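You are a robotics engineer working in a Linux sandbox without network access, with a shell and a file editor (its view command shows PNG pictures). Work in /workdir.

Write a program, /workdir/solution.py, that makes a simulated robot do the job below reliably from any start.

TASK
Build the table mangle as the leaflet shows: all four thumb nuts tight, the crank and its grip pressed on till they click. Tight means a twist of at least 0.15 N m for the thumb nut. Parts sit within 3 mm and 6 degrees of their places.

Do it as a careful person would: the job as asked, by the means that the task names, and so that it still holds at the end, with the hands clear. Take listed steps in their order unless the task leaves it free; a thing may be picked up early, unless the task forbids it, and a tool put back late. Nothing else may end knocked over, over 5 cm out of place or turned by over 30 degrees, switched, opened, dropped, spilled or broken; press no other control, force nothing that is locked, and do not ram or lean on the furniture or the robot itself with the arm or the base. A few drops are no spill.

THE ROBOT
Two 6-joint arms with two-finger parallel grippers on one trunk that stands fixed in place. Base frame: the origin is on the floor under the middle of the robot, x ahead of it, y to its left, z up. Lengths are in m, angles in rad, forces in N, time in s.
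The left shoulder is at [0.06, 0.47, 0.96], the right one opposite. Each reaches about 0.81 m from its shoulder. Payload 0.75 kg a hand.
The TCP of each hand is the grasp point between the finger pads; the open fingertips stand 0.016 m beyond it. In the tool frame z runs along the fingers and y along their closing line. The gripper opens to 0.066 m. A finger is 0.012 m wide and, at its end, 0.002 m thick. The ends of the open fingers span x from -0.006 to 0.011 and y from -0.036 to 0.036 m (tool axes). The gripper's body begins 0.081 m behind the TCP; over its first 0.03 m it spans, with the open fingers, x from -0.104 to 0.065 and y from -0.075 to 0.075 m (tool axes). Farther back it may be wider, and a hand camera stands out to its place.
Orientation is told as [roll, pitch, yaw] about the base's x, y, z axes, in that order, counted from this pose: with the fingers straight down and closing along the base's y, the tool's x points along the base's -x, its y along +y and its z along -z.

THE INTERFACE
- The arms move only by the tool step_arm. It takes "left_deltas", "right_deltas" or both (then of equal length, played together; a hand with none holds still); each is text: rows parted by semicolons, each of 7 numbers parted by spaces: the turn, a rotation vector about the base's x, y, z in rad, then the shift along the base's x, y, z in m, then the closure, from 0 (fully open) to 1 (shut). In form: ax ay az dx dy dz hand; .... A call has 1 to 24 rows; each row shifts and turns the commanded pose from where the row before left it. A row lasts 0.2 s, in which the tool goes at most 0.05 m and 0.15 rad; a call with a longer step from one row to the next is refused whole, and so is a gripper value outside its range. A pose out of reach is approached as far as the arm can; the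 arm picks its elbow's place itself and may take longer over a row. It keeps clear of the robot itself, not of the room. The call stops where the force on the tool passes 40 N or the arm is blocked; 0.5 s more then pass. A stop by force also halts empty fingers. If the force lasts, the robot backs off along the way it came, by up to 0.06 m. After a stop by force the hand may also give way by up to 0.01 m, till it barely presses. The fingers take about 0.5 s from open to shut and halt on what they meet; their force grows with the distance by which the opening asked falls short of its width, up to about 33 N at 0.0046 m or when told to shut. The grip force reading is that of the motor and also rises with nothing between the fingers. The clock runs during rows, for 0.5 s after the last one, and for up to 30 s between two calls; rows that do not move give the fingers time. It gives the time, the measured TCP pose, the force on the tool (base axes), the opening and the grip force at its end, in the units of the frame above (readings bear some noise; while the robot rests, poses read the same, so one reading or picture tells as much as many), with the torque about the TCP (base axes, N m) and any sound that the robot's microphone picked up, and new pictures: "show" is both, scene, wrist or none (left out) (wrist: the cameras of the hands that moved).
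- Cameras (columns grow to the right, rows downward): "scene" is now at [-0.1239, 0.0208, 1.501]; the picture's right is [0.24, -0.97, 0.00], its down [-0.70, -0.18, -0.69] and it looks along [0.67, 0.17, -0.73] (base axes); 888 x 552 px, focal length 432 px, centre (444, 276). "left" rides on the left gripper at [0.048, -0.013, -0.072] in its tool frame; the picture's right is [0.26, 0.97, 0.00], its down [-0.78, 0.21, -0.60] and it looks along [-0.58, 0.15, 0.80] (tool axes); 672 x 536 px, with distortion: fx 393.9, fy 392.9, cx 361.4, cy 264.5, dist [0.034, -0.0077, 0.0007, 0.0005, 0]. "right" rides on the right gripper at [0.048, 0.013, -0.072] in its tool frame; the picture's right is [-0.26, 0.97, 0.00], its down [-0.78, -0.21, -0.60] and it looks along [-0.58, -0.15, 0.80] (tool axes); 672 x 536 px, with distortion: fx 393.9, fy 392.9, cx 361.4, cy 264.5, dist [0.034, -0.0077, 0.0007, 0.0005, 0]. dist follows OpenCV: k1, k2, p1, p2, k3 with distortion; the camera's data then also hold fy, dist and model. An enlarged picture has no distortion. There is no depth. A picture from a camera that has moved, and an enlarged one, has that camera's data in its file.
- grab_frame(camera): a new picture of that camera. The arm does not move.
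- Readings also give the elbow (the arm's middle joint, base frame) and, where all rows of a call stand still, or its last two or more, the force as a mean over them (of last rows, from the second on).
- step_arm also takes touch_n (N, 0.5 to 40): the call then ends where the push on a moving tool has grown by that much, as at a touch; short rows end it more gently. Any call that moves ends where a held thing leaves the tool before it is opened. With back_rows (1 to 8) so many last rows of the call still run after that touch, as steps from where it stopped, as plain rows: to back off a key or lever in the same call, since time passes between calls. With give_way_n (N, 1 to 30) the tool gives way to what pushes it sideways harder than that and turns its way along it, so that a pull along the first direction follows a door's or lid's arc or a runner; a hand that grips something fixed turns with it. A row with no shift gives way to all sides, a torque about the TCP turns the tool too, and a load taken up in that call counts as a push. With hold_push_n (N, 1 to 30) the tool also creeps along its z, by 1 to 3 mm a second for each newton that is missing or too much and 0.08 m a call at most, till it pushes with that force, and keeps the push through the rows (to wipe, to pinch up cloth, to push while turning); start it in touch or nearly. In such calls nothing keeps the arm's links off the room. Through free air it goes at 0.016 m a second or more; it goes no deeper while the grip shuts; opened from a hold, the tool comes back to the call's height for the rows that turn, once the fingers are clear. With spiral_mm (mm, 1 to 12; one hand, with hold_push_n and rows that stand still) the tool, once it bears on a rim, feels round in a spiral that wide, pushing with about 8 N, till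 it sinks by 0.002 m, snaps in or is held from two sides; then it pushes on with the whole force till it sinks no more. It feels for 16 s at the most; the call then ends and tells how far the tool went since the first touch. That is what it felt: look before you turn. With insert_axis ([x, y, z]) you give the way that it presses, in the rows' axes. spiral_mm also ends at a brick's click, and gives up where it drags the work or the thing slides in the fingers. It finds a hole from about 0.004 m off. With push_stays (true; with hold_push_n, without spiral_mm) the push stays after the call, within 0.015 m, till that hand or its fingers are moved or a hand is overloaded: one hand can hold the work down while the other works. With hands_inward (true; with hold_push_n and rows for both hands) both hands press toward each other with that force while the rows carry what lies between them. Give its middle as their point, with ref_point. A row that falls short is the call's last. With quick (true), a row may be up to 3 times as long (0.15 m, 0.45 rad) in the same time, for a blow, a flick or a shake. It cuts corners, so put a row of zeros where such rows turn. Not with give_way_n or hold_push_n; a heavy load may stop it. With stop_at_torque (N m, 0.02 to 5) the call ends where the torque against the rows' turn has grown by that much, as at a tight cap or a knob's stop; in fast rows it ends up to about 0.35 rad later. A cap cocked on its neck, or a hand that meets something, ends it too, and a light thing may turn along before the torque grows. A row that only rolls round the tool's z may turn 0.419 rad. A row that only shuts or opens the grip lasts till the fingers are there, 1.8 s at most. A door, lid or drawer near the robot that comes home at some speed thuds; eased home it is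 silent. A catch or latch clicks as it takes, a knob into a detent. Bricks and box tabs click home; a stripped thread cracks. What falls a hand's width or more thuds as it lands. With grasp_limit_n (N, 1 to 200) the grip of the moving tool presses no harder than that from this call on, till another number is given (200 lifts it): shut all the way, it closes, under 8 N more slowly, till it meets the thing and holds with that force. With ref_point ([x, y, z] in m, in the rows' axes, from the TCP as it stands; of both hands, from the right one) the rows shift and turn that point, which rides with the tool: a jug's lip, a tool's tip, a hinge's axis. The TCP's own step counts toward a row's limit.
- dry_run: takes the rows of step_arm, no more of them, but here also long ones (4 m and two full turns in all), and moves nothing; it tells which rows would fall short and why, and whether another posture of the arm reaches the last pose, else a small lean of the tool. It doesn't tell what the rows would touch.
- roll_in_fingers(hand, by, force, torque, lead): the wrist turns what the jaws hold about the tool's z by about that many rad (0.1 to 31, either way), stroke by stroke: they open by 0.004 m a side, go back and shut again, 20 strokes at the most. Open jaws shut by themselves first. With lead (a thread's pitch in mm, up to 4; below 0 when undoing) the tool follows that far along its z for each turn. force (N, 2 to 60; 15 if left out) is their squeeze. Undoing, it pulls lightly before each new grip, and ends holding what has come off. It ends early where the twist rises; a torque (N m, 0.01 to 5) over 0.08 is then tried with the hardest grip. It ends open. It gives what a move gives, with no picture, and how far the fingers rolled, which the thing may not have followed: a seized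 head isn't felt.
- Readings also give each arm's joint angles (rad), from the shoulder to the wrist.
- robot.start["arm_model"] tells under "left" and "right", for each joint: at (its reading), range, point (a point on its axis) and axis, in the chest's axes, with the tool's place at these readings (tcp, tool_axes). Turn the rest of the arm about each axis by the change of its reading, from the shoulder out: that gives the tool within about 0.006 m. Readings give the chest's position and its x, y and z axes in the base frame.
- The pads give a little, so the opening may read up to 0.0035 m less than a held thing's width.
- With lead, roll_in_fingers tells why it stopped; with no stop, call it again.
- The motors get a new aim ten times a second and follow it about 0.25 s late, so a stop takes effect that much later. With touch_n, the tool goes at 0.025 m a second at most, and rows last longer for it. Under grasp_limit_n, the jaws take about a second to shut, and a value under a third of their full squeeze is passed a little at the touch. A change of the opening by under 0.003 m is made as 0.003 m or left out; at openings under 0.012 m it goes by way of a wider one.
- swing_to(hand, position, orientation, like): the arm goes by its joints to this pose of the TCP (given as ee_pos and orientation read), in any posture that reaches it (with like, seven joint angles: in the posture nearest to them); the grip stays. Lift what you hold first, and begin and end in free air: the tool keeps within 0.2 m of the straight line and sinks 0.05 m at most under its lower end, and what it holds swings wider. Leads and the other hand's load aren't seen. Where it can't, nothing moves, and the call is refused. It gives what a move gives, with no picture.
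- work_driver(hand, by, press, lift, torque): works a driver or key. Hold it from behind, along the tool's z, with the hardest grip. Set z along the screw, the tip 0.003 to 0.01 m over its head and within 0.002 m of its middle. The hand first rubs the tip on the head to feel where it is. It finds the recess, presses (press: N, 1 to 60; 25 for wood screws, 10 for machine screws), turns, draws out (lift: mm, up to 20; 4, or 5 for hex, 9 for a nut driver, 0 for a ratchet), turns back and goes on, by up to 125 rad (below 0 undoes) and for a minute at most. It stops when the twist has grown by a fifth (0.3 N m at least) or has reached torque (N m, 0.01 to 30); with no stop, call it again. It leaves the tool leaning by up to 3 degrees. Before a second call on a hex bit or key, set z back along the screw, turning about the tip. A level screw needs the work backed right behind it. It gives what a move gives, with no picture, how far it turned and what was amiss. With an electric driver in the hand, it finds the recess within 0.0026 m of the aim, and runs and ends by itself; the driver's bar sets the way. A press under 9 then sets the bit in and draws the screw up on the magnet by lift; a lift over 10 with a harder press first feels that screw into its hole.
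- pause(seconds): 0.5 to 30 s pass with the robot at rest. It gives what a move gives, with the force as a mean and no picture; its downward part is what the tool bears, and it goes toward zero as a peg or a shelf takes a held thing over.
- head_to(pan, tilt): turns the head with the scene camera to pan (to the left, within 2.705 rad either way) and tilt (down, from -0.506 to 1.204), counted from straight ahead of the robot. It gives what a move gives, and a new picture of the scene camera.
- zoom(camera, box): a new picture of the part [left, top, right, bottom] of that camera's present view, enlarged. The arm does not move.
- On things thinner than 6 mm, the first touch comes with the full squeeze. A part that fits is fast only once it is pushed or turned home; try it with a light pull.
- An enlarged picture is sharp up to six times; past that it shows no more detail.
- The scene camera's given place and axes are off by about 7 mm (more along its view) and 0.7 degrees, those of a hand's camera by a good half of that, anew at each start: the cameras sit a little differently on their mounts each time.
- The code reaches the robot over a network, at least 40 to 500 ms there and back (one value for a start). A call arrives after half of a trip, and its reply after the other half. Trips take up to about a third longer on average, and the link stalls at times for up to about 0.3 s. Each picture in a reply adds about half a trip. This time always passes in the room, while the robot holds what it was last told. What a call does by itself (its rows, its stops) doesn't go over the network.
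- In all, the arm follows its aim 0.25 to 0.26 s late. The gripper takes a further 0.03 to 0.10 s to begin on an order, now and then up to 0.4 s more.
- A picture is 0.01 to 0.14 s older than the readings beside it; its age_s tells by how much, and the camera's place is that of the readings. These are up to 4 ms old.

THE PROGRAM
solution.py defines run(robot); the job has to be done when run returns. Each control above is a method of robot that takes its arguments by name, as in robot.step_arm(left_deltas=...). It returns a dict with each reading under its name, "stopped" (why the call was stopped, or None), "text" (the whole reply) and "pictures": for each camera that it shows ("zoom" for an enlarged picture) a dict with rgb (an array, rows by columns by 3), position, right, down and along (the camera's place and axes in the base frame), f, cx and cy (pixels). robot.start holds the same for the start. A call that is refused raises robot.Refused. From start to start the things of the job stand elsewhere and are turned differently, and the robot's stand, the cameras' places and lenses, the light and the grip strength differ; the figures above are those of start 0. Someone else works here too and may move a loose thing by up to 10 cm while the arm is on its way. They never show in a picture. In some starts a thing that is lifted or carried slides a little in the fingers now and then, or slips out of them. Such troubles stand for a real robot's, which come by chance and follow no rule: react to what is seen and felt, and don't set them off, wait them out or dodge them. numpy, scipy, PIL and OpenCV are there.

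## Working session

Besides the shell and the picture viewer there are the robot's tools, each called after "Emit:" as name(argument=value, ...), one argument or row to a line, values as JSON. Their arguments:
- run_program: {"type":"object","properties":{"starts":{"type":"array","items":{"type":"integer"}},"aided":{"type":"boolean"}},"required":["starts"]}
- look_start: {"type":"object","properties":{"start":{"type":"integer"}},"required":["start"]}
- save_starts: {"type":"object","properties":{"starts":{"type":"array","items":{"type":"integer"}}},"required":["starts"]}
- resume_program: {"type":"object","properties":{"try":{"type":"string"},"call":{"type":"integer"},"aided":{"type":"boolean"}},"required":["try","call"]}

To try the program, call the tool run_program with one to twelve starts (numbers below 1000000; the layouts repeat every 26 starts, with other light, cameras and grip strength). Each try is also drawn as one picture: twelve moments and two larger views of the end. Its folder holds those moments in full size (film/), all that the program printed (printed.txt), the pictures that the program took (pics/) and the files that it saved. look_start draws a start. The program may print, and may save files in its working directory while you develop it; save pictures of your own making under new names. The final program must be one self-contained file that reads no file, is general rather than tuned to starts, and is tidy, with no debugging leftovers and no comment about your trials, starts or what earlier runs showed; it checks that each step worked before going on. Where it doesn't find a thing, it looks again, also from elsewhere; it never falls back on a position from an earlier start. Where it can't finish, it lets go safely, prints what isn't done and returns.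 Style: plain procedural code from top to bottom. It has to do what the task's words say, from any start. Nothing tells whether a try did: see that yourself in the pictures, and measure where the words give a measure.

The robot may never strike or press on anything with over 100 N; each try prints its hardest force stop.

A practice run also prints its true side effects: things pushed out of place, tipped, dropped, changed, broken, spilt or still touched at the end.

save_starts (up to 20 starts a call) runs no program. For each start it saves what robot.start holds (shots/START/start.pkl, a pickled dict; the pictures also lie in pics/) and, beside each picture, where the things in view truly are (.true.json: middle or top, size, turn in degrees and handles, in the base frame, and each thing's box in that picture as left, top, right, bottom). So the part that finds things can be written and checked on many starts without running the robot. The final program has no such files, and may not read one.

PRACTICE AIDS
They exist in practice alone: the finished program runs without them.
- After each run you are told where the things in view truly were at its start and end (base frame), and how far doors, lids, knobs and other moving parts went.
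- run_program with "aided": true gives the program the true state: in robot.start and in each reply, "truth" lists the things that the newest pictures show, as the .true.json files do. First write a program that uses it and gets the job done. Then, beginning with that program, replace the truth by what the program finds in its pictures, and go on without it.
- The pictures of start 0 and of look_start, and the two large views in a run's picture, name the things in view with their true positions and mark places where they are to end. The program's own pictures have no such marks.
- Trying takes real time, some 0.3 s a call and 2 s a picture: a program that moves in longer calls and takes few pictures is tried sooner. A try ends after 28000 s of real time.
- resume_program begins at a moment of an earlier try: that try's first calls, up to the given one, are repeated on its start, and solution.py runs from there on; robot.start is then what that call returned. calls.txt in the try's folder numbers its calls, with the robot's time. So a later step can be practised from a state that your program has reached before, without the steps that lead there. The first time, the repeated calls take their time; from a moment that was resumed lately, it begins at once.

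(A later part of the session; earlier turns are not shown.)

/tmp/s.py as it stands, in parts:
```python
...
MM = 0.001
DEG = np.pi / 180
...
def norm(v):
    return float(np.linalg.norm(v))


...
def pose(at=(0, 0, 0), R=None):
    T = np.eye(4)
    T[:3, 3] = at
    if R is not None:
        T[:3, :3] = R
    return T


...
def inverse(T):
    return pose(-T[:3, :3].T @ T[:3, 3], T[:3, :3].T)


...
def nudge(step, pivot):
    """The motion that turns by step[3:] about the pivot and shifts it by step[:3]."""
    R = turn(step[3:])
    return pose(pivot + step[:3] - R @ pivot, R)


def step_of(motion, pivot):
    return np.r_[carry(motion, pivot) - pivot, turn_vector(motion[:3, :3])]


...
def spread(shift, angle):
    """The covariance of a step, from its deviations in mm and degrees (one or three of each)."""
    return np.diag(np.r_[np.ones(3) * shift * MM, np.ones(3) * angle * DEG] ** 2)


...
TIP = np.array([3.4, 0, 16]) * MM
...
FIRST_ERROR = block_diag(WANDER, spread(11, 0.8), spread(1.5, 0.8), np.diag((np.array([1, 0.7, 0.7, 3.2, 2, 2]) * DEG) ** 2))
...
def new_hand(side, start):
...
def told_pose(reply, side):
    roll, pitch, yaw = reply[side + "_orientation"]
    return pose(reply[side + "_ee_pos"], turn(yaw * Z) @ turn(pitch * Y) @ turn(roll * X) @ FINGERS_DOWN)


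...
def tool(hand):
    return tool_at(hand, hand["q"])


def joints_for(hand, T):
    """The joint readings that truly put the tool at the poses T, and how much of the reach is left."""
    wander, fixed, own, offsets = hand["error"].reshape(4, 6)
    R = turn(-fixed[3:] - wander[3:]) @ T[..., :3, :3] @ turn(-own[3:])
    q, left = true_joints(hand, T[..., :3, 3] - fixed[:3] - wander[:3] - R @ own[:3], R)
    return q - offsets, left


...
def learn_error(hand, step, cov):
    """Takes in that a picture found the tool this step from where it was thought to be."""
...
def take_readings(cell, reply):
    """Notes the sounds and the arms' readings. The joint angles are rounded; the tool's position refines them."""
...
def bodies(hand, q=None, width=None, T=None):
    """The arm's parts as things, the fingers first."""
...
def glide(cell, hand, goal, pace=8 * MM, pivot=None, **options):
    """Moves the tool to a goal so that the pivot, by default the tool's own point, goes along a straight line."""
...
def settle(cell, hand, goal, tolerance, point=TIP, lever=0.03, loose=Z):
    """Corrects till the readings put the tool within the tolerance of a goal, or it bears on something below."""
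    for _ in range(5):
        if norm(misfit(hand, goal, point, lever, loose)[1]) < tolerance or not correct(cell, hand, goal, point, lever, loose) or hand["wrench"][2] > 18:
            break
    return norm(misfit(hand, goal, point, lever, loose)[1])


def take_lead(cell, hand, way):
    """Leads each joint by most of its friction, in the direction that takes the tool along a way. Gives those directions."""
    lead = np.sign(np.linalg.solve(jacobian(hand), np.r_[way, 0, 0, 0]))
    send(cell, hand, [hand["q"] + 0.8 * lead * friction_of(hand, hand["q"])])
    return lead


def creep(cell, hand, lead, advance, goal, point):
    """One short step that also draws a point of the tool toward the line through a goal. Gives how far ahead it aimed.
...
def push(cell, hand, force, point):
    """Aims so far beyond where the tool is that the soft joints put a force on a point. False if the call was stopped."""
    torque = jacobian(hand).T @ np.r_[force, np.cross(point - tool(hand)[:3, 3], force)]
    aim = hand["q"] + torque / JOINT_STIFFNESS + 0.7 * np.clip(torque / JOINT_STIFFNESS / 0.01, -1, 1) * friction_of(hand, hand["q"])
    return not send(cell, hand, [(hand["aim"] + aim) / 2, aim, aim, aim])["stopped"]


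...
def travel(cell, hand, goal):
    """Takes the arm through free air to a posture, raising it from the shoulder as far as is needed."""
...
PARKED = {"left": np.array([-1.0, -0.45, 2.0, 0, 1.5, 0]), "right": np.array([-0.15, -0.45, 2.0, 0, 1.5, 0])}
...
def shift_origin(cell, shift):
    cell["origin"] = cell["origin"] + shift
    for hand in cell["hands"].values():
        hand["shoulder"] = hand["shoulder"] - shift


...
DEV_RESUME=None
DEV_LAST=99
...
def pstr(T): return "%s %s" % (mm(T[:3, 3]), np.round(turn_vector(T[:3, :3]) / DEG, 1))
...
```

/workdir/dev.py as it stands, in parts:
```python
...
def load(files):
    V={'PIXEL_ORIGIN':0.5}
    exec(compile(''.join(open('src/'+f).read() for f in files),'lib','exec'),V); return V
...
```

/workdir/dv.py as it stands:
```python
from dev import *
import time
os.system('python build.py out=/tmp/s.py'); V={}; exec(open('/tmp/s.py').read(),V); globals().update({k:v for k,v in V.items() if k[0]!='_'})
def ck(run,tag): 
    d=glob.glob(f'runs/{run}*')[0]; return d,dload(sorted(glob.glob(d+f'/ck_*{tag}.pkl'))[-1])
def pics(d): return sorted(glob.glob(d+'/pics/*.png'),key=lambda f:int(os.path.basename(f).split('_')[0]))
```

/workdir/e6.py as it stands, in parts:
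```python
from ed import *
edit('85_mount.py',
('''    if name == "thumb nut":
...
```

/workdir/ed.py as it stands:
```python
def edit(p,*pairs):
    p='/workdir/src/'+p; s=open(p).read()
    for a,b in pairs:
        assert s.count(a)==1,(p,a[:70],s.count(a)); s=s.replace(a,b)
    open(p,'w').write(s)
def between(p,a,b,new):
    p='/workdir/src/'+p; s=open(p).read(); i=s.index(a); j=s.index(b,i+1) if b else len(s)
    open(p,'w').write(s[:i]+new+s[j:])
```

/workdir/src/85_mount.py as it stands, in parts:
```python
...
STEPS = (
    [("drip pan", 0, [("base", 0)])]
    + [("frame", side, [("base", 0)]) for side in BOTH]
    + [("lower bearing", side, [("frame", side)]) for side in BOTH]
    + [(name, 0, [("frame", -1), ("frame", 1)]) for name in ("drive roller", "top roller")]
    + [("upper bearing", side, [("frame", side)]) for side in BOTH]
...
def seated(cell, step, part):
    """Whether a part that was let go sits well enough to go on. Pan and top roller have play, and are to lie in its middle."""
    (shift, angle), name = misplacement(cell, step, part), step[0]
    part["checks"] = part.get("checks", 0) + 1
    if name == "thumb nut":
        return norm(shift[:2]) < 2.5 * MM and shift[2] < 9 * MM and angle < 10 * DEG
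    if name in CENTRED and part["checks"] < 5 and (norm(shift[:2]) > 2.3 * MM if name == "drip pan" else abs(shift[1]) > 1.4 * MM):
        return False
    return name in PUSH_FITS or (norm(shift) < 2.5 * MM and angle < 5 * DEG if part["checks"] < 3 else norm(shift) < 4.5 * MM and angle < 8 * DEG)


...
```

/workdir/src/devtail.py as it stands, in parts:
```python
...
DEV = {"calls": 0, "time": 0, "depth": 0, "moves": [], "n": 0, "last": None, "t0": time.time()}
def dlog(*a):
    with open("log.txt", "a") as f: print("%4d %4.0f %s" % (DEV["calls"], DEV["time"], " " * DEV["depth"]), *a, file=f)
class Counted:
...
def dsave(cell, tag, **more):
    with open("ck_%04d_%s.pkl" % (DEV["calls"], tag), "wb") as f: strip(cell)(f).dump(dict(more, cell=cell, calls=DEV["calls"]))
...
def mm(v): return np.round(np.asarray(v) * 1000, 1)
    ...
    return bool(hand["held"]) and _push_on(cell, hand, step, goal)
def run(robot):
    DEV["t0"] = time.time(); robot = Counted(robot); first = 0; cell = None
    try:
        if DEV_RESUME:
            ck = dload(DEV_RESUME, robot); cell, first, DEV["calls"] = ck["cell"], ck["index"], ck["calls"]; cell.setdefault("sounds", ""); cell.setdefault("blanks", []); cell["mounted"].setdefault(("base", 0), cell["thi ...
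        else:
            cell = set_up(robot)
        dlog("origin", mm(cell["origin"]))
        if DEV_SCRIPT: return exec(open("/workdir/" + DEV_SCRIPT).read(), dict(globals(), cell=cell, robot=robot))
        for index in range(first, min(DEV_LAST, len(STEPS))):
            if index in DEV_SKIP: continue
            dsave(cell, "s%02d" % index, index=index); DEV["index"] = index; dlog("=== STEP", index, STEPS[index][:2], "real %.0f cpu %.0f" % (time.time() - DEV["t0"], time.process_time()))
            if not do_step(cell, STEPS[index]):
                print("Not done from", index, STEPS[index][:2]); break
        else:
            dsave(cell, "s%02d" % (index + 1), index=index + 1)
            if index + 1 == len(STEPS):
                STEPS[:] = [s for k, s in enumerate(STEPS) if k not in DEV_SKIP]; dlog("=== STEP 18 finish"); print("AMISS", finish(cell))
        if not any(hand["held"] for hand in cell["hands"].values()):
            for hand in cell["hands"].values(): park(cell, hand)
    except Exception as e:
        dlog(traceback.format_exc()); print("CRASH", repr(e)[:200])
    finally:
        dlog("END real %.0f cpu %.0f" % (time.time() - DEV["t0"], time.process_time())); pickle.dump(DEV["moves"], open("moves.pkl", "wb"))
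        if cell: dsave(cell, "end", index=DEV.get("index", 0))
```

```bash
cd /workdir && for d in runs/03[589]_* runs/040_*; do echo $d $(awk '/=== STEP 1 /{exit} /seated/{print $4,$5,$6,$7,$8,$9}' $d/log.txt | tr '\n' ';') "| END" $(awk '/STEP 18/{f=1} f&&/inspect drip/{print}' $d/log.txt | cut -c12-); done; cat build.py; ls runs/040_start322
```

```text
runs/035_start263 True [ 0.8 0.6 16.7] [; | END
runs/035_start266 True [-0. 1. 16.7] [-0.3 0.6; | END
runs/035_start274 True [ 0. -0.2 15.8] [-0.1; | END
runs/035_start283 False [-0.1 -0.9 16. ] [;True [ 2.2 -1.4 16.1] [; | END
runs/038_start286 True [ 0.7 0.3 15.3] [0.1; | END
runs/038_start289 True [-0.7 0.4 17.3] [-0.4 -1.2; | END inspect drip pan 0.72 [ 0.3 1.4 -0.1] at [-1. 3.3 25. ]
runs/038_start292 False [-2.6 0.4 15.2] [-0.7 1.;True [-0.3 0.1 15.6] [-0.1 0.1; | END inspect drip pan 0.76 [0.2 0.2 0.1] at [-0.6 -0. 25.6]
runs/038_start300 True [-0.5 -0.1 15.6] [-0.1 0.3; | END inspect drip pan 0.80 [ 0. -0.1 -0.1] at [-0.4 1.8 24.8]
runs/039_start320 True [-0.2 -2.1 15.5] [-0. 0.2; | END inspect drip pan 0.77 [-0. -0.1 0. ] at [-0.5 -1.3 25.8]
runs/039_start327 True [ 0.9 -0. 16.1] [-0.1; | END inspect drip pan 0.74 [0.1 0.2 0. ] at [ 1.1 1.2 25.4]
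runs/039_start332 True [-0.1 -0.4 15.3] [ 0.1; | END inspect drip pan 0.79 [0. 0.2 0. ] at [-0.2 -0.4 25.9]
runs/039_start336 True [-0.4 -0.4 15.6] [ 0.1; | END
runs/040_start317 True [-0.6 -0.1 15.7] [ 0.1; | END inspect drip pan 0.77 [ 0. -0.2 0. ] at [-0. 0.9 25.8]
runs/040_start322 True [-0.7 -1.8 15.4] [0.1 0.3; | END inspect drip pan 0.77 [ 0. -0.1 0.1] at [-1.2 -2.1 26.1]
runs/040_start323 True [ 0.2 0.4 15.5] [0.2; | END inspect drip pan 0.77 [-0. -0.1 0. ] at [ 0.5 1.4 25.7]
runs/040_start333 True [ 0.2 0.7 17. ]; | END inspect drip pan 0.74 [-0. 0. 0.1] at [ 0.1 1.3 25.8]
import sys,glob,os
a=dict(x.split('=') for x in sys.argv[1:] if '=' in x)
s=''.join(open(f).read() for f in sorted(glob.glob('/workdir/src/[0-9][0-9]_*.py')))
if 'final' not in sys.argv:
    r=a.get('resume')
    if r:
        run,tag=r.split(':'); r=os.path.abspath(sorted(glob.glob(glob.glob(f'/workdir/runs/{run}*')[0]+f'/ck_*{tag}.pkl'))[-1]); print(r)
    tr=[n for n in ("pick","confirm","put_down","fit_part","offer","line_up","slide_in","survey","scout","search_bench","screw_on","press_home","hold_down","hang_crank","set_aside","study","insert","reach_for","ease_on","push_on") if f'def {n}(' in s]
    s+=f'\nDEV_RESUME={r!r}\nDEV_LAST={int(a.get("last",99))}\nDEV_SCRIPT={a.get("script")!r}\nDEV_CAP={int(a.get("cap",6500))}\nDEV_SKIP=[{a.get("skip","")}]\nDEV_REPEAT={int(a.get("repeat",0))}\nDEV_TRACE={tr!r}\n'+open('/workdir/src/devtail.py').read()
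open(a.get('out','/workdir/solution.py'),'w').write(s); compile(s,'solution.py','exec')
calls.txt
ck_0024_s00.pkl
ck_0134_s01.pkl
ck_0180_s02.pkl
ck_0221_s03.pkl
ck_0263_s04.pkl
ck_0309_s05.pkl
ck_0362_s06.pkl
ck_0431_s07.pkl
ck_0463_s08.pkl
ck_0494_s09.pkl
ck_0561_s10.pkl
ck_0624_s11.pkl
ck_0681_s12.pkl
ck_0802_s13.pkl
ck_0896_s14.pkl
ck_1004_s15.pkl
ck_1137_s16.pkl
ck_1309_s17.pkl
ck_2534_s18.pkl
ck_2541_end.pkl
film
film.png
lk
log.txt
moves.pkl
ov
pics
printed.txt
solution.py
```

```bash
cd /workdir && head -c 1500 runs/040_start333/calls.txt; echo; sed -n 300,304p runs/040_start333/calls.txt | cut -c1-400; cat runs/040_start333/printed.txt | head; ls runs/040_start333/pics | head -5; du -sh runs; df -h . | tail -1
```

```text
1 3.7 s step_arm
2 7.7 s step_arm
3 11.0 s step_arm
4 14.3 s step_arm
5 14.4 s grab_frame
6 15.3 s zoom
7 15.6 s zoom
8 15.9 s zoom
9 51.5 s step_arm
10 51.7 s grab_frame
11 52.1 s grab_frame
12 57.5 s step_arm
13 57.7 s grab_frame
14 64.2 s step_arm
15 64.4 s grab_frame
16 70.9 s step_arm
17 74.2 s step_arm
18 74.4 s grab_frame
19 74.8 s grab_frame
20 79.6 s step_arm
21 79.8 s grab_frame
22 84.5 s step_arm
23 87.9 s step_arm
24 88.1 s grab_frame
25 89.9 s step_arm
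26 93.9 s step_arm
27 97.8 s step_arm
28 98.0 s grab_frame
29 98.8 s zoom
30 100.1 s step_arm
31 102.5 s step_arm
32 102.7 s grab_frame
33 103.4 s zoom
34 105.5 s step_arm
35 105.7 s grab_frame
36 106.4 s zoom
37 108.1 s step_arm
38 109.6 s step_arm
39 111.1 s step_arm
40 112.6 s step_arm
41 114.1 s step_arm
42 115.2 s step_arm
43 118.1 s step_arm
44 118.3 s grab_frame
45 119.0 s zoom
46 122.3 s step_arm
47 122.5 s grab_frame
48 123.4 s zoom
49 125.5 s step_arm
50 125.7 s grab_frame
51 126.6 s zoom
52 128.6 s step_arm
53 128.8 s grab_frame
54 129.7 s zoom
55 131.5 s step_arm
56 131.7 s grab_frame
57 132.6 s zoom
58 135.2 s step_arm
59 136.1 s step_arm
60 136.2 s grab_frame
61 137.1 s zoom
62 139.1 s step_arm
63 140.0 s step_arm
64 140.2 s grab_frame
65 141.0 s zoom
66 142.8 s step_arm
67 144.3 s step_arm
68 145.8 s step_arm
69 146.0 s grab_frame
70 146.8 s zoom
71 148.6 s step_arm
72 149.5 s step_arm
73 149.7 s grab_frame
74 150.5 s zoom
75 152.3 s step_arm
76 153.8 s step_arm
77 155.3 s step_arm
78 156.8 s step_ar
300 506.2 s step_arm
301 506.4 s grab_frame
302 507.4 s zoom
303 510.2 s step_arm
304 511.1 s step_arm
AMISS []
000_left.json
000_left.png
000_right.json
000_right.png
000_scene.json
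9.2G	runs
/dev/vda        252G   12G   70G  15% /
```

```bash
cd /workdir && cat src/80_handle.py src/83_nuts.py src/84_crank.py; sed -n 1,30p src/10_math.py
```

```text
# ---------------------------------------------------------------- taking and leaving parts

def obstacles_for(cell, hand):
    return without(cell["things"], hand["held"]) + screens_of(cell)[:3]


def forget(cell, part):
    cell["things"] = without(cell["things"], part)


def confirm(cell, hand, part):
    """Looks at a loose part from close by. False if it doesn't lie as it was thought to."""
    before = part["pose"]
    part["cov"] = LEANING if part["leaning"] else RESTING
    view = look(cell, hand, [part])
    if view is None:
        return False
    screens = screens_of(cell, hand) + fixed_fingers(hand)
    if part["shape"]["radius"] < 0.05:
        others = without(cell["things"], part) + screens
        view = with_masks(view, others)
        rating = fitted([view], part, others)["rating"]
        for rival in identify(view, part["name"], project(view, middle_of(part))[0], others, rating < 0.45)[:1]:
            if rival["rating"] > max(0.3, rating + (0.12 if part.get("studied") else 0.04)) and gap_to(rival, [t for t in others if t["name"] in KINDS], MM) > -3 * MM:
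                part.update(pose=rival["pose"], leaning=rival["leaning"], cov=LEANING if rival["leaning"] else RESTING, score=1.0, studied=False)
                rating = rival["rating"]
        part.update(rating=rating, score=part["score"] * (rating > 0.2))
    if part["score"] < 0.3:
        forget(cell, part)
        find_parts(cell, [view], screens)
        return False
    return norm(middle_of(part) - carry(before, part["shape"]["middle"])) < 8 * MM and norm(turn_vector(part["pose"][:3, :3] @ before[:3, :3].T)) < 12 * DEG


def pinched(hand, part, grasp):
    """The part's pose in the tool's frame once the fingers have centred and squared it."""
    T = inverse(tool(hand)) @ part["pose"]
    middle, line, axis = carry(T @ grasp, TIP), T[:3, :3] @ grasp[:3, 1], T[:3, :3] @ KINDS[part["name"]].get("axis", grasp[:3, 1])
    squared = turn_between(axis, unit(axis * [1, 0, 1])) if abs(axis[1]) < 0.5 else turn_between(line, Y)
    return nudge(np.r_[0, -middle[1], 0, turn_vector(squared)], middle) @ T


def holds(hand):
    return hand["width"] > max(0.6 * hand["pinch"] - 2 * MM, 0.4 * MM) or hand["pinch"] < 4 * MM


def let_go(cell, hand, width):
    part = hand["held"]
    relax(cell, hand)
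    if part:
        hand["held"], part["rides"] = None, False
    set_fingers(cell, hand, width)


def withdraw(cell, hand, distance=HOVER):
    glide(cell, hand, backed(tool(hand), 12 * MM), 5 * MM)
    glide(cell, hand, backed(tool(hand), distance - 12 * MM), 12 * MM)


def reach_for(cell, hand, part, grasp, width):
    """Brings the open fingers round a part. False if the part isn't as it was thought to be."""
    park(cell, other_hand(cell, hand))
    set_fingers(cell, hand, OPENING)
    for _ in range(2):
        q = reachable(hand, backed(part["pose"] @ grasp, HOVER))
        if q is None or not travel(cell, hand, q):
            return False
        if norm(rig_of(hand)["cov"].diagonal()[:3]) < (9 * MM) ** 2:
            break
        look(cell, hand)
    if not (look(cell, hand, [part]) if part.get("mounted") or part.pop("astray", False) else confirm(cell, hand, part)):
        return False
    opening, room = opening_for(hand, part["pose"] @ grasp, width, obstacles_for(cell, hand))
    if room < 0.5 * MM:
        return False
    set_fingers(cell, hand, opening)
    for distance in (16 * MM, 0):
        glide(cell, hand, backed(part["pose"] @ grasp, distance), 6 * MM)
        for _ in range(3):
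            if not look(cell, hand, [part]) or part["score"] < 0.25 and part["count"] > 30:
                withdraw(cell, hand, HOVER - distance)
                return False
            goal, loose = backed(part["pose"] @ grasp, distance), tool(hand)[:3, 2] if distance else tool(hand)[:3, 1] * 0.5
            miss = norm(misfit(hand, goal, TIP, 0.02, loose)[1])
            if miss > 1.0 * MM:
                settle(cell, hand, goal, 0.8 * MM, TIP, 0.02, loose)
            if miss < 3 * MM:
                break
    return True


def pick(cell, part, route):
    """Takes a part as the route says and lifts it. False if that didn't work."""
    hand, grasp, width = route["hand"], route["grasp"], route["width"]
    part.setdefault("failed", []).append((grasp, list(cell["hands"]).index(hand["side"])))
    if not reach_for(cell, hand, part, grasp, width):
        return False
    opening = hand["width"]
    hand.update(pinch=width, grasp=pinched(hand, part, grasp))
    set_fingers(cell, hand, 0.0)
    if not holds(hand) or hand["width"] > width + 3 * MM:
        let_go(cell, hand, opening)
        withdraw(cell, hand)
        return False
    R = block_diag(*[tool(hand)[:3, :3]] * 2)
    hand["held"] = part
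    if not part["leaning"] and middle_of(part)[2] < 0.08 and lift_for(cell, part) <= HOVER:
        part["lay"] = part["pose"]
    part.update(rides=True, failed=[], leaning=False, best=0.6, cov=R @ spread((1.2, 0.5, 1.2), (2.5, 3, 1.5)) @ R.T)
    carry_along(hand)
    glide(cell, hand, pose(lift_for(cell, part) * Z) @ tool(hand), 6 * MM)
    return still_held(cell, hand)


def still_held(cell, hand, focus=()):
    """Looks at what the hand holds. If it has slipped out, the hand opens and the part counts as missing."""
    part = hand["held"]
    part["cov"] = part["cov"] + slip_of(hand, 0.7, 1.2)
    if holds(hand):
        look(cell, hand, focus)
        if holds(hand) and (hand["pinch"] > 4 * MM or part.get("score", 1) > 0.25):
            return True
    hand["held"] = None
    forget(cell, part)
    set_fingers(cell, hand, min(OPENING, hand["pinch"] + 10 * MM))
    return False


def put_down(cell, hand, rest):
    """Leaves the held part at a resting pose."""
    part = hand["held"]

    def target(height):
        return pose(height * Z) @ rest @ inverse(hand["grasp"])

    q = reachable(hand, target(HOVER))
    if q is None or not travel(cell, hand, q) or not still_held(cell, hand):
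        return
    glide(cell, hand, target(8 * MM))
    if not still_held(cell, hand):
        return
    settle(cell, hand, target(5 * MM), 1.5 * MM)
    glide(cell, hand, target(-1.5 * MM), 3 * MM, contact=True)
    opening = opening_for(hand, tool(hand), hand["pinch"], obstacles_for(cell, hand))[0]
    let_go(cell, hand, opening)
    part.update(pose=pose((middle_of(part) - carry(rest, part["shape"]["middle"])) * [1, 1, 0]) @ rest, cov=RESTING, rating=1.0)
    withdraw(cell, hand)


def set_aside(cell, hand):
    """Lowers the held part onto a free spot, if need be just as it hangs, and lets go."""
    part, obstacles = hand["held"], obstacles_for(cell, hand)
    rests = [lowered(part["name"], yaw @ part["pose"][:3, :3], place) for place in free_spots(cell, part, obstacles) for yaw in spins(Z, 12)]
    rests = [pose(height * MM * Z) @ T for height in (0, 5, 12, 25) for T in rests + resting_poses(cell, part, obstacles)]
    for rest in rests:
        T = rest @ inverse(hand["grasp"])
        if hand["held"] and posture_cost(hand, pose(HOVER * Z) @ T, 0) < NEVER and room_at(hand, T, hand["pinch"] + 6 * MM, obstacles) > LEAST_ROOM:
            put_down(cell, hand, rest)
    part.update(leaning=True, studied=False)


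# ---------------------------------------------------------------- turning the thumb nuts

PITCH = 1.0 * MM
NUT_WIDTH = 21.6 * MM
NUT_OPENING = 29.5 * MM
NUT_SEAT = 167.3 * MM
NUT_POINT = np.array([2.8, 0, 16]) * MM
ORBIT = 0.3
ROLL_FRICTION = 0.05
TIGHT = 0.18


def around_nut(nut, R):
    """The tool's pose, turned by R, that has the nut between the fingertips. Leaning, they reach higher and farther."""
    return pose(carry(nut["pose"], (13.5 + 6 * R[2, 2]) * MM * Z) + 2.5 * MM * R[:, 2] * [1, 1, 0] - R @ NUT_POINT, R)


def orbit(cell, hand, nut, angle):
    """Swings the tool clockwise round a nut's axis."""
    centre = middle_of(nut)
    return glide(cell, hand, about(centre, -angle * nut["pose"][:3, 2]) @ tool(hand), 6 * MM, centre, contact=True)


def turning_stance(cell, nut):
    """The hand that turns a nut, and its orientation: as upright as its reach allows."""
    obstacles, options = without(cell["things"], nut) + screens_of(cell)[:3], []
    for hand in cell["hands"].values():
        outward = unit((middle_of(nut) - hand["shoulder"]) * [1, 1, 0])
        for lean in np.arange(0, 64, 3) * DEG:
            for yaw in np.arange(-60, 61, 15) * DEG:
                R = turn(yaw * Z) @ turn(np.cross(outward, Z) * lean) @ turn_between(X, outward) @ FINGERS_DOWN
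                poses = np.array([around_nut(nut, turn(angle * Z) @ R) for angle in (-ORBIT, 0, ORBIT)])
                options.append((posture_cost(hand, poses, 0).max() + 16 * lean + 0.3 * abs(yaw), hand, R, poses))
    for room in (2 * MM, LEAST_ROOM):
        for cost, hand, R, poses in sorted(options, key=lambda option: option[0]):
            if cost < NEVER and all(room_at(hand, T, NUT_OPENING, obstacles) > room for T in poses):
                return hand, R
    return None, None


def swing_room(cell, hand, nut, R):
    """How far the wrist may roll each way with the fingertips staying on the nut's rim."""
    obstacles = without(obstacles_for(cell, hand), nut)
    for swing in np.arange(0.8, 0.25, -0.05):
        poses = [around_nut(nut, R) @ pose(R=turn(share * swing * Z)) for share in (-1, -0.5, 0.5, 1)]
        if all(abs(T[2, 1]) < 0.22 and room_at(hand, T, NUT_OPENING, obstacles) > 1.5 * MM for T in poses):
            return swing
    return 0.25


def watch_nut(cell, hand, nut):
    """How high the nut stands over its seat, or None if the pictures don't show it on its stud."""
    for _ in range(2):
        nut["cov"] = spread((0.7, 0.7, 1.5), 1.5)
        if look(cell, hand, [nut]) and nut["score"] > 0.3:
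            return nut["pose"][2, 3] - NUT_SEAT
    return None


def spin(cell, hand, nut, R, drop, follows):
    """Spins a nut down its thread by about so much, in quick strokes of the wrist with a light grip, of which it follows a share."""
    loose, light = closure_for(NUT_OPENING), closure_for(NUT_WIDTH - 3 * MM)
    swing = swing_room(cell, hand, nut, R)
    strokes = 2 if swing > 0.41 else 3
    rolls, closures = zip(*([(-swing, loose), (-swing, light), (swing, light), (swing, light), (swing, loose)] * strokes + [(0, loose)]))
    gain = follows * strokes * 2 * swing * -R[2, 2] / (2 * np.pi) * PITCH
    for _ in range(int(drop / gain + 0.8)):
        settle(cell, hand, around_nut(nut, R), 1.8 * MM, NUT_POINT, 0.01, 0.5 * Z)
        send(cell, hand, [hand["aim"] + [0, 0, 0, 0, 0, hand["sign"] * roll] for roll in rolls], closures, quick=True)
        nut["pose"] = pose(-0.9 * min(gain, max(nut["pose"][2, 3] - NUT_SEAT, 0)) * Z) @ nut["pose"]


def wrench(cell, hand, nut, R, least):
    """One stroke round the nut's own axis with the hardest grip, of at least so many steps. Gives the twist that it took."""
    start, twist = around_nut(nut, turn(ORBIT * Z) @ R) @ pose(-0.8 * MM * X), 0.0
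    glide(cell, hand, start, 10 * MM, middle_of(nut))
    settle(cell, hand, start, 1.4 * MM, NUT_POINT, 0.01, 0.5 * Z)
    set_fingers(cell, hand, 0.0)
    for count in range(4):
        if hand["width"] > NUT_WIDTH - 2.5 * MM and (count < least or twist < TIGHT):
            orbit(cell, hand, nut, ORBIT / 2)
            twist = max(twist, (-hand["wrench"][3:] @ tool(hand)[:3, 2] - ROLL_FRICTION) / -R[2, 2])
    let_go(cell, hand, NUT_OPENING)
    return twist


def tighten(cell, hand, nut, R):
    """Wrenches a nut that spins no farther. A leaning hand feels the twist poorly, so it gives more strokes."""
    twists = [wrench(cell, hand, nut, R, 4) for _ in range(1 + int(6 * (1 + R[2, 2])))]
    while max(twists) > TIGHT / 2 and len(twists) < 5 and sum(twist > TIGHT for twist in twists) < 2:
        twists.append(wrench(cell, hand, nut, R, 1))
    glide(cell, hand, around_nut(nut, R), 10 * MM, middle_of(nut))
    return sum(twist > TIGHT for twist in twists) >= 2


def screw_on(cell, nut):
    """Spins a nut that stands on its stud down till it stops, then tightens it. False if that doesn't work."""
    hand, R = turning_stance(cell, nut)
    nut["cov"] = spread((0.7, 0.7, 1.2), 1.5)
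    if hand is None or not reach_for(cell, hand, nut, inverse(nut["pose"]) @ around_nut(nut, R), NUT_WIDTH):
        return False
    set_fingers(cell, hand, NUT_OPENING)
    height, follows, stalls, tight = nut["pose"][2, 3] - NUT_SEAT, 0.9, 0, False
    while not tight and stalls < 5 and height is not None:
        drop = np.clip(height, 0.9 * MM, 2 * MM)
        spin(cell, hand, nut, R, drop, follows)
        before, height = height, watch_nut(cell, hand, nut)
        if height is not None and height > 2 * MM:
            follows = np.clip(follows * (0.3 + 0.7 * (before - height) / drop), 0.3, 1)
        if height is not None and before - height < 0.35 * drop:
            stalls += 1
            tight = height < (2 + 0.4 * stalls) * MM and tighten(cell, hand, nut, R)
    withdraw(cell, hand)
    nut["tight"] = tight
    return tight


# ---------------------------------------------------------------- the crank's swing

def play_of(thing):
    """The covariance of a mounted thing's step. The crank may also swing round its hub."""
    if thing["name"] != "crank":
        return 25 * BASE_DRIFT if thing["name"] == "base" else spread((0.5, 0.5, 0.2), 0.4)
    axis = thing["pose"][:3, 1]
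    swing = np.r_[np.cross(axis, middle_of(thing) - thing["pose"][:3, 3]), axis] * 3 * DEG
    return spread((0.5, 1.2, 0.5), 0.5) + np.outer(swing, swing)


def crank_seat(cell):
    """The crank's pose on the drive roller, its arm hanging straight down."""
    roller_pose = cell["mounted"]["drive roller", 0]["pose"]
    return pose(carry(roller_pose, -115 * MM * Y), turn_between(Y, roller_pose[:3, 1]))


def swing_of(crank):
    return np.arctan2(crank["pose"][0, 2], crank["pose"][2, 2])


def swung(crank, angle):
    """The crank, turned on round its hub by an angle."""
    crank = dict(crank, pose=crank["pose"] @ pose(R=turn(angle * Y)))
    return dict(crank, cov=play_of(crank))


def side_stances():
    """Orientations of the tool whose fingers close across the rollers' axis, and how far each tilts along that axis."""
    return [(turn(lean * Y) @ turn(tilt * X) @ turn(side * np.pi / 2 * Z) @ FINGERS_DOWN, tilt, side)
            for lean, tilt, side in product(np.arange(-70, 61, 5) * DEG, np.arange(0, 85, 7) * DEG, BOTH)]


def find_swing(cell, crank):
    """Finds from the side and from the head how the mounted crank stands: where it and the mangle behind it explain most edges."""
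    hand, hanging = cell["hands"]["right"], dict(crank, pose=crank_seat(cell))
    turns = [(R, 4 * angle_between(R @ hand["mount"][:3, 2], Y - 0.25 * Z) ** 2) for R, _, _ in side_stances()]
    side_view = scout(cell, hand, carry(hanging["pose"], -22 * MM * Y), 0.2, turns)
    views = [dict(mangle_view(cell, (-180, -20)), screens=screens_of(cell)[3:])] + [side_view] * bool(side_view)
    built = [thing for thing in without(cell["things"], crank) if thing.get("mounted") or thing["name"] == "base"]
    others = without(cell["things"], crank, *built) + screens_of(cell)[:3]
    fits = sorted((match(views, [swung(hanging, angle)], built + others, None, (6, 4), gap=4.0) for angle in np.arange(-180, 180, 4) * DEG), key=evidence)
    fit = max(fits[-24:], key=lambda fit: evidence(match(views, fit["things"] + fixed(built), others, None, (4,), gap=4.0)) - 0.3 * fit["strain"])
    crank.update(pose=fit["things"][0]["pose"], cov=fit["covs"][1] + 0.1 * play_of(fit["things"][0]), score=fit["score"])


def crank_stance(cell, crank, handle, width):
    """A hand, the crank's poses along its arc toward the bottom, and the tool's poses that carry its handle there."""
    obstacles, swing = without(cell["things"], crank) + screens_of(cell)[:3], swing_of(crank)
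    for part_way, room in ((1, 2.5 * MM), (0.5, 2.5 * MM), (1, MM), (0.5, MM), (0.25, MM)):
        stages, options = [swung(crank, -share * swing) for share in np.linspace(0, part_way, 3 + int(part_way * abs(swing) / 0.1))], []
        for hand, (R, tilt, side) in product(cell["hands"].values(), side_stances()):
            poses = np.array([pose(carry(stage["pose"], handle) + R @ (4 * MM * Z - TIP), R) for stage in stages])
            options.append((posture_cost(hand, np.r_[poses, backed(poses[[0, -1]], HOVER)], 0).max() + abs(tilt - 0.5) - 0.3 * side, hand, poses))
        for cost, hand, poses in sorted(options, key=lambda option: option[0]):
            if cost < NEVER and all(room_at(hand, T, width + 8 * MM, obstacles + [stage]) > room for T, stage in zip(poses, stages)):
                return hand, stages, poses
    return None, None, None


def hang_crank(cell, tolerance):
    """Turns the crank by its pin, or by its grip, till its arm points straight down. False if it doesn't get there."""
    crank = cell["mounted"]["crank", 0]
    handle, width = ((PIN - 26 * Y) * MM, 22 * MM) if ("grip", 0) in cell["mounted"] else ((PIN - 17 * Y) * MM, 8 * MM)
    for _ in range(5):
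        hand, stages, poses = crank_stance(cell, crank, handle, width) if abs(swing_of(crank)) > tolerance else (None, None, None)
        if hand is None:
            break
        crank["cov"] = play_of(crank)
        if reach_for(cell, hand, crank, inverse(crank["pose"]) @ poses[0], width):
            opening, start = hand["width"], carry(crank["pose"], handle)
            angles = np.linspace(0, swing_of(stages[-1]) - swing_of(crank), len(stages))[1:]
            set_fingers(cell, hand, width - 3 * MM)
            arc = [pose(carry(swung(crank, angle)["pose"], handle) - start) @ tool(hand) for angle in angles]
            trace(cell, hand, arc, contact=True)
            settle(cell, hand, arc[-1], 0.8 * MM, TIP, 0.005, Y)
            let_go(cell, hand, opening)
            crank.update(swung(crank, angles[-1]))
            withdraw(cell, hand)
        find_swing(cell, crank)
    return abs(swing_of(crank)) <= tolerance


# ---------------------------------------------------------------- pressing the crank and its grip home

# In mm: the middle of each one's outer face, and how wide the fingers stand to press on it, clear of the crank's bore.
FACES = {"crank": (np.array([0, -22, 0]), 13), "grip": (np.array([0, -40, 0]), 4)}


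def on_face(part, R, gap):
    """The tool's pose, turned by R, that has its fingertips so far off a part's outer face."""
    leading = TIP + 5 * MM * X * np.clip(4 * R[1, 0], -1, 1)
    return pose(carry(part["pose"], FACES[part["name"]][0] * MM - gap * Y) - R @ leading, R)


def pressing_stance(cell, part):
    """The hand that presses on a part's outer face, and its orientation: as nearly along the axis as its reach allows."""
    obstacles, width, options = without(cell["things"], part) + screens_of(cell)[:3], FACES[part["name"]][1] * MM, []
    for hand, (R, tilt, _) in product(cell["hands"].values(), side_stances()):
        poses = np.array([on_face(part, R, gap * MM) for gap in (-12, 5, 30)])
        options.append((posture_cost(hand, poses, 0).max() - 4 * np.sin(tilt), hand, R, poses))
    for cost, hand, R, poses in sorted(options, key=lambda option: option[0]):
        if cost < NEVER / 2 and room_at(hand, poses[1], width, [part]) > 3.5 * MM and all(room_at(hand, T, width, obstacles) > 3 * MM for T in poses[1:]):
            return hand, R
    return None, None


def hold_down(cell, hand):
    """Sets a hand's fingertips on the top bar and presses, so that the mangle can't slide."""
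    bar, obstacles = cell["mounted"]["top bar", 0], obstacles_for(cell, hand)
    point = middle_of(bar) + np.array([0, -35 * hand["sign"], 13]) * MM
    poses = [pose(point - R @ TIP, R) for R, tilt, _ in side_stances() if tilt == 0]
    for T in sorted(poses, key=lambda T: posture_cost(hand, pose(HOVER * Z) @ T, 0)):
        if posture_cost(hand, np.array([T, pose(HOVER * Z) @ T]), 0).max() < NEVER and room_at(hand, pose(10 * MM * Z) @ T, 0, obstacles) > 3 * MM:
            set_fingers(cell, hand, 0.0)
            if travel(cell, hand, reachable(hand, pose(HOVER * Z) @ T)) and look(cell, hand):
                glide(cell, hand, pose(8 * MM * Z) @ T)
                settle(cell, hand, pose(6 * MM * Z) @ T, 1.5 * MM)
                glide(cell, hand, T, 3 * MM, contact=True)
                push(cell, hand, -18 * Z, point)
            return


def press(cell, hand, way, point, forces):
    """Presses a point of the tool against the way out of a seat, harder and harder, till the part clicks or gives way too far."""
    start = carry(tool(hand), point)
    for force in forces:
        back = start - carry(tool(hand), point)
        aside = back - way * (back @ way)
        steadying = aside * min(1.2 / MM, 0.3 * force / (norm(aside) + 1e-9))
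        if "snap" in cell["sounds"] or back @ way > 22 * MM or not push(cell, hand, steadying - force * way, start - back):
            break
    relax(cell, hand)


def press_home(cell, part, attempts):
    """Presses a part that sits on its pin home with the fingertips. If it resists, the other hand holds the mangle down."""
    for attempt in range(attempts):
        hand, R = pressing_stance(cell, part) if "snap" not in cell["sounds"] else (None, None)
        if hand is None:
            break
        helper, way = other_hand(cell, hand), -part["pose"][:3, 1]
        park(cell, helper)
        set_fingers(cell, hand, FACES[part["name"]][1] * MM)
        travel(cell, hand, reachable(hand, on_face(part, R, 30 * MM)))
        if attempt:
            mangle_view(cell, (-180, -20))
            part["cov"] = play_of(part) + spread((6 * (part["name"] == "grip"), 1, 1), 0.5)
            hold_down(cell, helper)
        for gap in (30, 12, 4, 4):
            glide(cell, hand, on_face(part, R, gap * MM), 6 * MM)
            look(cell, hand, [part])
        settle(cell, hand, on_face(part, R, 3 * MM), 0.8 * MM, TIP, 0.01, way)
        glide(cell, hand, on_face(part, R, -2 * MM), 2.5 * MM, contact=True)
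        press(cell, hand, way, TIP, (range(6, 40, 4), (8, 16, 24, 40), (10, 18, 50))[min(attempt, 2)])
        glide(cell, hand, pose(way * 30 * MM) @ tool(hand), 6 * MM)
        if attempt:
            relax(cell, helper)
            glide(cell, helper, pose(HOVER * Z) @ tool(helper))
    return "snap" in cell["sounds"]
"""Builds the table mangle from the parts on the bench.

Every part has a solid model. Pictures are matched against the models' edges, which tells where
the parts lie, where the hands truly are and how a part sits in the fingers.
"""
import os
from itertools import product

os.environ.setdefault("OPENBLAS_NUM_THREADS", "1")

import cv2
import numpy as np
from scipy.linalg import block_diag
from scipy.optimize import nnls
from scipy.sparse import csr_matrix
from scipy.spatial import ConvexHull, cKDTree

cv2.setNumThreads(1)
MM = 0.001
DEG = np.pi / 180
X, Y, Z = np.eye(3)
EDGE_KEYS = ("points", "along", "n1", "n2", "sharp", "length", "rank")


# ---------------------------------------------------------------- poses (4 x 4 matrices)

def unit(v):
    v = np.asarray(v, float)
    return v / np.maximum(np.linalg.norm(v, axis=-1, keepdims=True), 1e-12)
```

```bash
cd /workdir && for d in runs/03[589]_* runs/040_*; do echo $d $(tail -1 $d/log.txt) $(cat $d/printed.txt | head -2 | cut -c1-100); done
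cat > e8.py <<'E'
from ed import edit
edit('85_mount.py',('norm(shift[:2]) > 2.3 * MM if name == "drip pan"','norm(shift[:2]) > (1.6 + 0.2 * part["checks"]) * MM if name == "drip pan"'))
edit('devtail.py',
('''def run(robot):
    DEV["t0"] = time.time(); robot = Counted(robot); first = 0; cell = None
''','''_run, _do_step, _finish = run, do_step, finish
def whole(robot):
    def do_step_(cell, step):
        index = STEPS.index(step); DEV["cell"] = cell
        dsave(cell, "s%02d" % index, index=index); DEV["index"] = index; dlog("=== STEP", index, step[:2], "real %.0f cpu %.0f" % (time.time() - DEV["t0"], time.process_time()))
        return _do_step(cell, step)
    def finish_(cell):
        dsave(cell, "s18", index=18); dlog("=== STEP 18 finish"); return _finish(cell)
    globals().update(do_step=do_step_, finish=finish_)
    try: _run(robot)
    except Exception as e:
        dlog(traceback.format_exc()); print("CRASH", repr(e)[:200])
    dlog("END real %.0f cpu %.0f" % (time.time() - DEV["t0"], time.process_time()))
    if "cell" in DEV: dlog("origin", mm(DEV["cell"]["origin"]), [(h["error"][18:] / DEG, mm(h["error"][6:9])) for h in DEV["cell"]["hands"].values()]); dsave(DEV["cell"], "end", index=DEV.get("index", 0))
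def run(robot):
    DEV["t0"] = time.time(); robot = Counted(robot); first = 0; cell = None
    if not DEV_RESUME and DEV_LAST == 99: return whole(robot)
'''))
E
python e8.py; python chk.py | grep -v "unused local\|undefined top"; cat w21.py
```

```text
runs/035_start263 1679 3023 END real 5402 cpu 602 CRASH RuntimeError('time cap')
runs/035_start266 1004 2352 END real 3331 cpu 322 Not done from 16 ('crank', 0)
runs/035_start274 1452 3502 END real 5402 cpu 550 CRASH RuntimeError('time cap')
runs/035_start283 1871 3194 END real 5405 cpu 557 CRASH RuntimeError('time cap')
runs/038_start286 1908 2396 END real 4303 cpu 352 CRASH RuntimeError('time cap')
runs/038_start289 1183 1629 END real 2996 cpu 271 AMISS []
runs/038_start292 1333 1994 END real 3443 cpu 355 AMISS []
runs/038_start300 1109 1801 END real 3226 cpu 280 AMISS ['the buffer seems to sit off its place']
runs/039_start320 1448 2909 END real 5033 cpu 345 AMISS ['the crank seems to sit off its place']
runs/039_start327 1951 3448 END real 6612 cpu 394 AMISS []
runs/039_start332 1473 2672 END real 4699 cpu 332 AMISS []
runs/039_start336 1591 3988 END real 8006 cpu 272 CRASH RuntimeError('time cap')
runs/040_start317 1224 2122 END real 4020 cpu 339 AMISS []
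runs/040_start322 2541 3821 END real 7297 cpu 667 AMISS ['the drip pan seems to sit off its place']
runs/040_start323 1260 2330 END real 4483 cpu 338 AMISS []
runs/040_start333 1233 2447 END real 4516 cpu 410 AMISS []
unused []
2677 lines
from dv import *
from w4 import DXY
import copy
S=pickle.load(open('scenes.pkl','rb'))
d,c0=ck('029_start105','s00'); 
S[1]=[(t['name'],t['pose'],t['leaning']) for t in c0['cell']['things'][3:]]
S[24]=S[12]
def make(s):
    d,c=ck('029_start105','s00'); cell=c['cell']; B=np.array([.4576+DXY[s][0],.15+DXY[s][1],.75]); cell['origin']=B; cell['chest']=np.array([0,0,.96])
    for h in cell['hands'].values():
        h['shoulder']=np.array([.06,-.47*h['sign'],.96])-B+(h['shoulder']+c0['cell']['origin']-[.06,-.47*h['sign'],.96])*[0,0,1]; h['error']=np.zeros(18); h['q']=PARKED[h['side']].copy(); h['read']=links(h,h['q'])[2]; h['width']=OPENING
    th=[thing_at(n,np.eye(4)) for n in('board','holders','base')]; cell['mounted']={('base',0):th[2]}
    cell['things']=th+[thing_at(n,P,leaning=l,cov=RESTING) for n,P,l in S[s]]
    return cell
if __name__=='__main__':
  last=int(os.environ.get('LAST',18)); only=os.environ.get('ONLY')
  for s in [int(a) for a in sys.argv[1:]] or sorted(S):
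    cell=make(s); out=[]; t0=time.time()
    for i,step in enumerate(STEPS[:last]):
        parts=loose_parts(cell,step[0]); part=None; txt=''; t=time.time()
        if not parts: out.append('%d:MISSING'%i); part=thing_at(step[0],np.eye(4)); cell['things'].append(part)
        elif only and str(i) not in only.split(','): part=parts[0]
        else:
          for rep in range(4):
            routes=[(r,p) for p in ([part] if part else parts) for r in [V['plan'].__closure__[2].cell_contents(cell,p,goals_of(cell,step)) if 0 else plan(cell,p,goals_of(cell,step))] if r]
            if not routes: txt+='NONE'; part=part or parts[0]; break
            r,part=min(routes,key=lambda o:o[0]['cost']+o[1]['leaning'])
            if rep==0: txt+='%.0f'%r['cost']
            txt+=r['hand']['side'][0]
            if 'turn' in r['stop']: break
            part['pose']=r['stop']['pose']; part['leaning']=False
          out.append('%d:%s%s'%(i,txt,'(%.0fs)'%(time.time()-t) if time.time()-t>6 else ''))
        part.update(pose=seat_of(cell,step)[0],mounted=True); cell['mounted'][step[:2]]=part
    print(s,' '.join(out),'%.0fs'%(time.time()-t0),flush=True)
```

```bash
cd /workdir && sed -i "s/h\['error'\]=np.zeros(18); h\['q'\]=PARKED\[h\['side'\]\].copy(); h\['read'\]=links(h,h\['q'\])\[2\];/h['error']=np.r_[np.zeros(18),np.array([-.3,0,0,1,.3,-.3])*float(os.environ.get('DQ',0))*DEG]; h['cov']=FIRST_ERROR.copy(); h['q']=PARKED[h['side']].copy();/" w21.py && cat > w86.py <<'E'
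from dv import *
st=pickle.load(open(sorted(glob.glob('shots/*/start.pkl'))[0],'rb'))
class Rb:
    def step_arm(s,**k): return dict(st,stopped=None)
cell={"robot":Rb(),"origin":np.zeros(3),"chest":np.array(st["chest position"]),"things":[],"mounted":{},"sounds":"","blanks":[],"hands":{s:new_hand(s,st) for s in("left","right")}}
take_readings(cell,st); rng=np.random.default_rng(0)
for h in cell['hands'].values():
    print(pstr(inverse(told_pose(st,h['side']))@tool(h)))
    h['error']=np.linalg.cholesky(FIRST_ERROR)@rng.standard_normal(24)
    print(np.abs(joints_for(h,tool(h))[0]-h['q']).max())
    T=tool(h); step=np.r_[.004,-.003,.002,.01,.02,-.01]; learn_error(h,step,spread(.5,.1)); print(step_of(tool(h)@inverse(nudge(step,T[:3,3])@T),T[:3,3])*1e3)
    shift_origin(cell,np.array([.4,.1,.75])*0); goal=pose([.01,0,0])@tool(h)
    glide(cell,h,goal); print(settle(cell,h,goal,MM)); lead=take_lead(cell,h,X); print(creep(cell,h,lead,X*MM,goal,TIP)); push(cell,h,5*X,TIP); bodies(h); travel(cell,h,PARKED[h['side']])
E
python w86.py; (DQ=4 python w21.py 0 22 24 9 13 > /tmp/a.txt 2>&1 & sleep 3; DQ=-4 python w21.py 0 22 24 16 17 > /tmp/b.txt 2>&1; wait); cat /tmp/a.txt /tmp/b.txt; rm -rf ov lk log.txt
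```

```text
[0.2 0.2 0. ] [0. 0. 0.]
4.440892098500626e-16
[ 0.  0. -0.  0.  0. -0.]
0.010000000000000064
0 0:8rl 1:4l 2:0l 3:7l 4:2l 5:0l 6:0l 7:2l 8:1l 9:8rl 10:0l 11:4l 12:1l 13:1l 14:3r 15:6rl 16:23rr 17:6r 9s
22 0:1l 1:0l 2:0l 3:2l 4:6l 5:0l 6:0l 7:1l 8:0l 9:0l 10:0l 11:1l 12:1l 13:0l 14:0l 15:2l 16:21rll(14s) 17:10rl 20s
24 0:7rl 1:4l 2:0l 3:13ll 4:12ll 5:0l 6:1l 7:10ll 8:1l 9:15rrl 10:7rl 11:8l 12:2r 13:1l 14:1r 15:6rl 16:16rr 17:2r 11s
9 0:1l 1:0l 2:0l 3:2l 4:2l 5:0l 6:0l 7:1l 8:0l 9:1l 10:6rl 11:0l 12:0l 13:1l 14:1r 15:3l 16:10lr 17:1r 7s
13 0:1l 1:0l 2:0l 3:2l 4:2l 5:0l 6:0l 7:1l 8:1l 9:0l 10:0l 11:0l 12:0l 13:1l 14:1l 15:1l 16:8l 17:2r 6s
0 0:8rl 1:3l 2:0l 3:7l 4:3l 5:0l 6:0l 7:2l 8:1l 9:4l 10:6rl 11:4l 12:1l 13:1l 14:3r 15:6rl 16:23rr 17:6r 9s
22 0:1l 1:0l 2:0l 3:2l 4:6l 5:0l 6:0l 7:1l 8:0l 9:0l 10:0l 11:1l 12:1l 13:0l 14:0l 15:2l 16:21rll(14s) 17:10rl 19s
24 0:7rl 1:3l 2:0l 3:13ll 4:12ll 5:0l 6:1l 7:10ll 8:1l 9:15rrl 10:7rl 11:8l 12:2r 13:1l 14:1r 15:6rl 16:16rr 17:2r 10s
16 0:1l 1:0l 2:0l 3:2l 4:5l 5:0l 6:0l 7:1l 8:0l 9:6rl 10:6rl 11:1l 12:1l 13:0l 14:1r 15:6rl 16:10lr 17:1r 7s
17 0:1l 1:0l 2:0l 3:2l 4:2l 5:0l 6:0l 7:1l 8:1l 9:1l 10:6rl 11:0l 12:0l 13:0l 14:1l 15:6rl 16:10lr 17:0r 7s
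Traceback (most recent call last):
  File "/workdir/w86.py", line 13, in <module>
    glide(cell,h,goal); print(settle(cell,h,goal,MM)); lead=take_lead(cell,h,X); print(creep(cell,h,lead,X*MM,goal,TIP)); push(cell,h,5*X,TIP); bodies(h); travel(cell,h,PARKED[h['side']])
                                                                                       ~~~~~^^^^^^^^^^^^^^^^^^^^^^^^^^^
  File "<string>", line 2725, in outer
  File "<string>", line 2778, in _creep
KeyError: 'index'
```

```bash
cd /workdir && python build.py final out=/tmp/f.py && sed 's/^from dv import \*/from dev import *; exec(open("\/tmp\/f.py").read()); pstr=lambda T: np.round(T[:3,3]*1e3,2)/' w86.py > w87.py && python w87.py && python build.py cap=9500 && rm -rf ov lk log.txt
```

```text
[0.24 0.18 0.03]
4.440892098500626e-16
[ 0.  0. -0.  0.  0. -0.]
0.010000000000000064
0.0009817213734003448
[ 0.   -0.02  0.26]
6.661338147750939e-16
[ 0.  0.  0. -0.  0. -0.]
0.010000000000000064
0.000977666456607113
```

```bash
cd /workdir && python build.py cap=11200 && rm -rf ov lk log.txt && tail -c 300 solution.py
```

```text
Exception as e:
        dlog(traceback.format_exc()); print("CRASH", repr(e)[:200])
    finally:
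        dlog("END real %.0f cpu %.0f" % (time.time() - DEV["t0"], time.process_time())); pickle.dump(DEV["moves"], open("moves.pkl", "wb"))
        if cell: dsave(cell, "end", index=DEV.get("index", 0))
```

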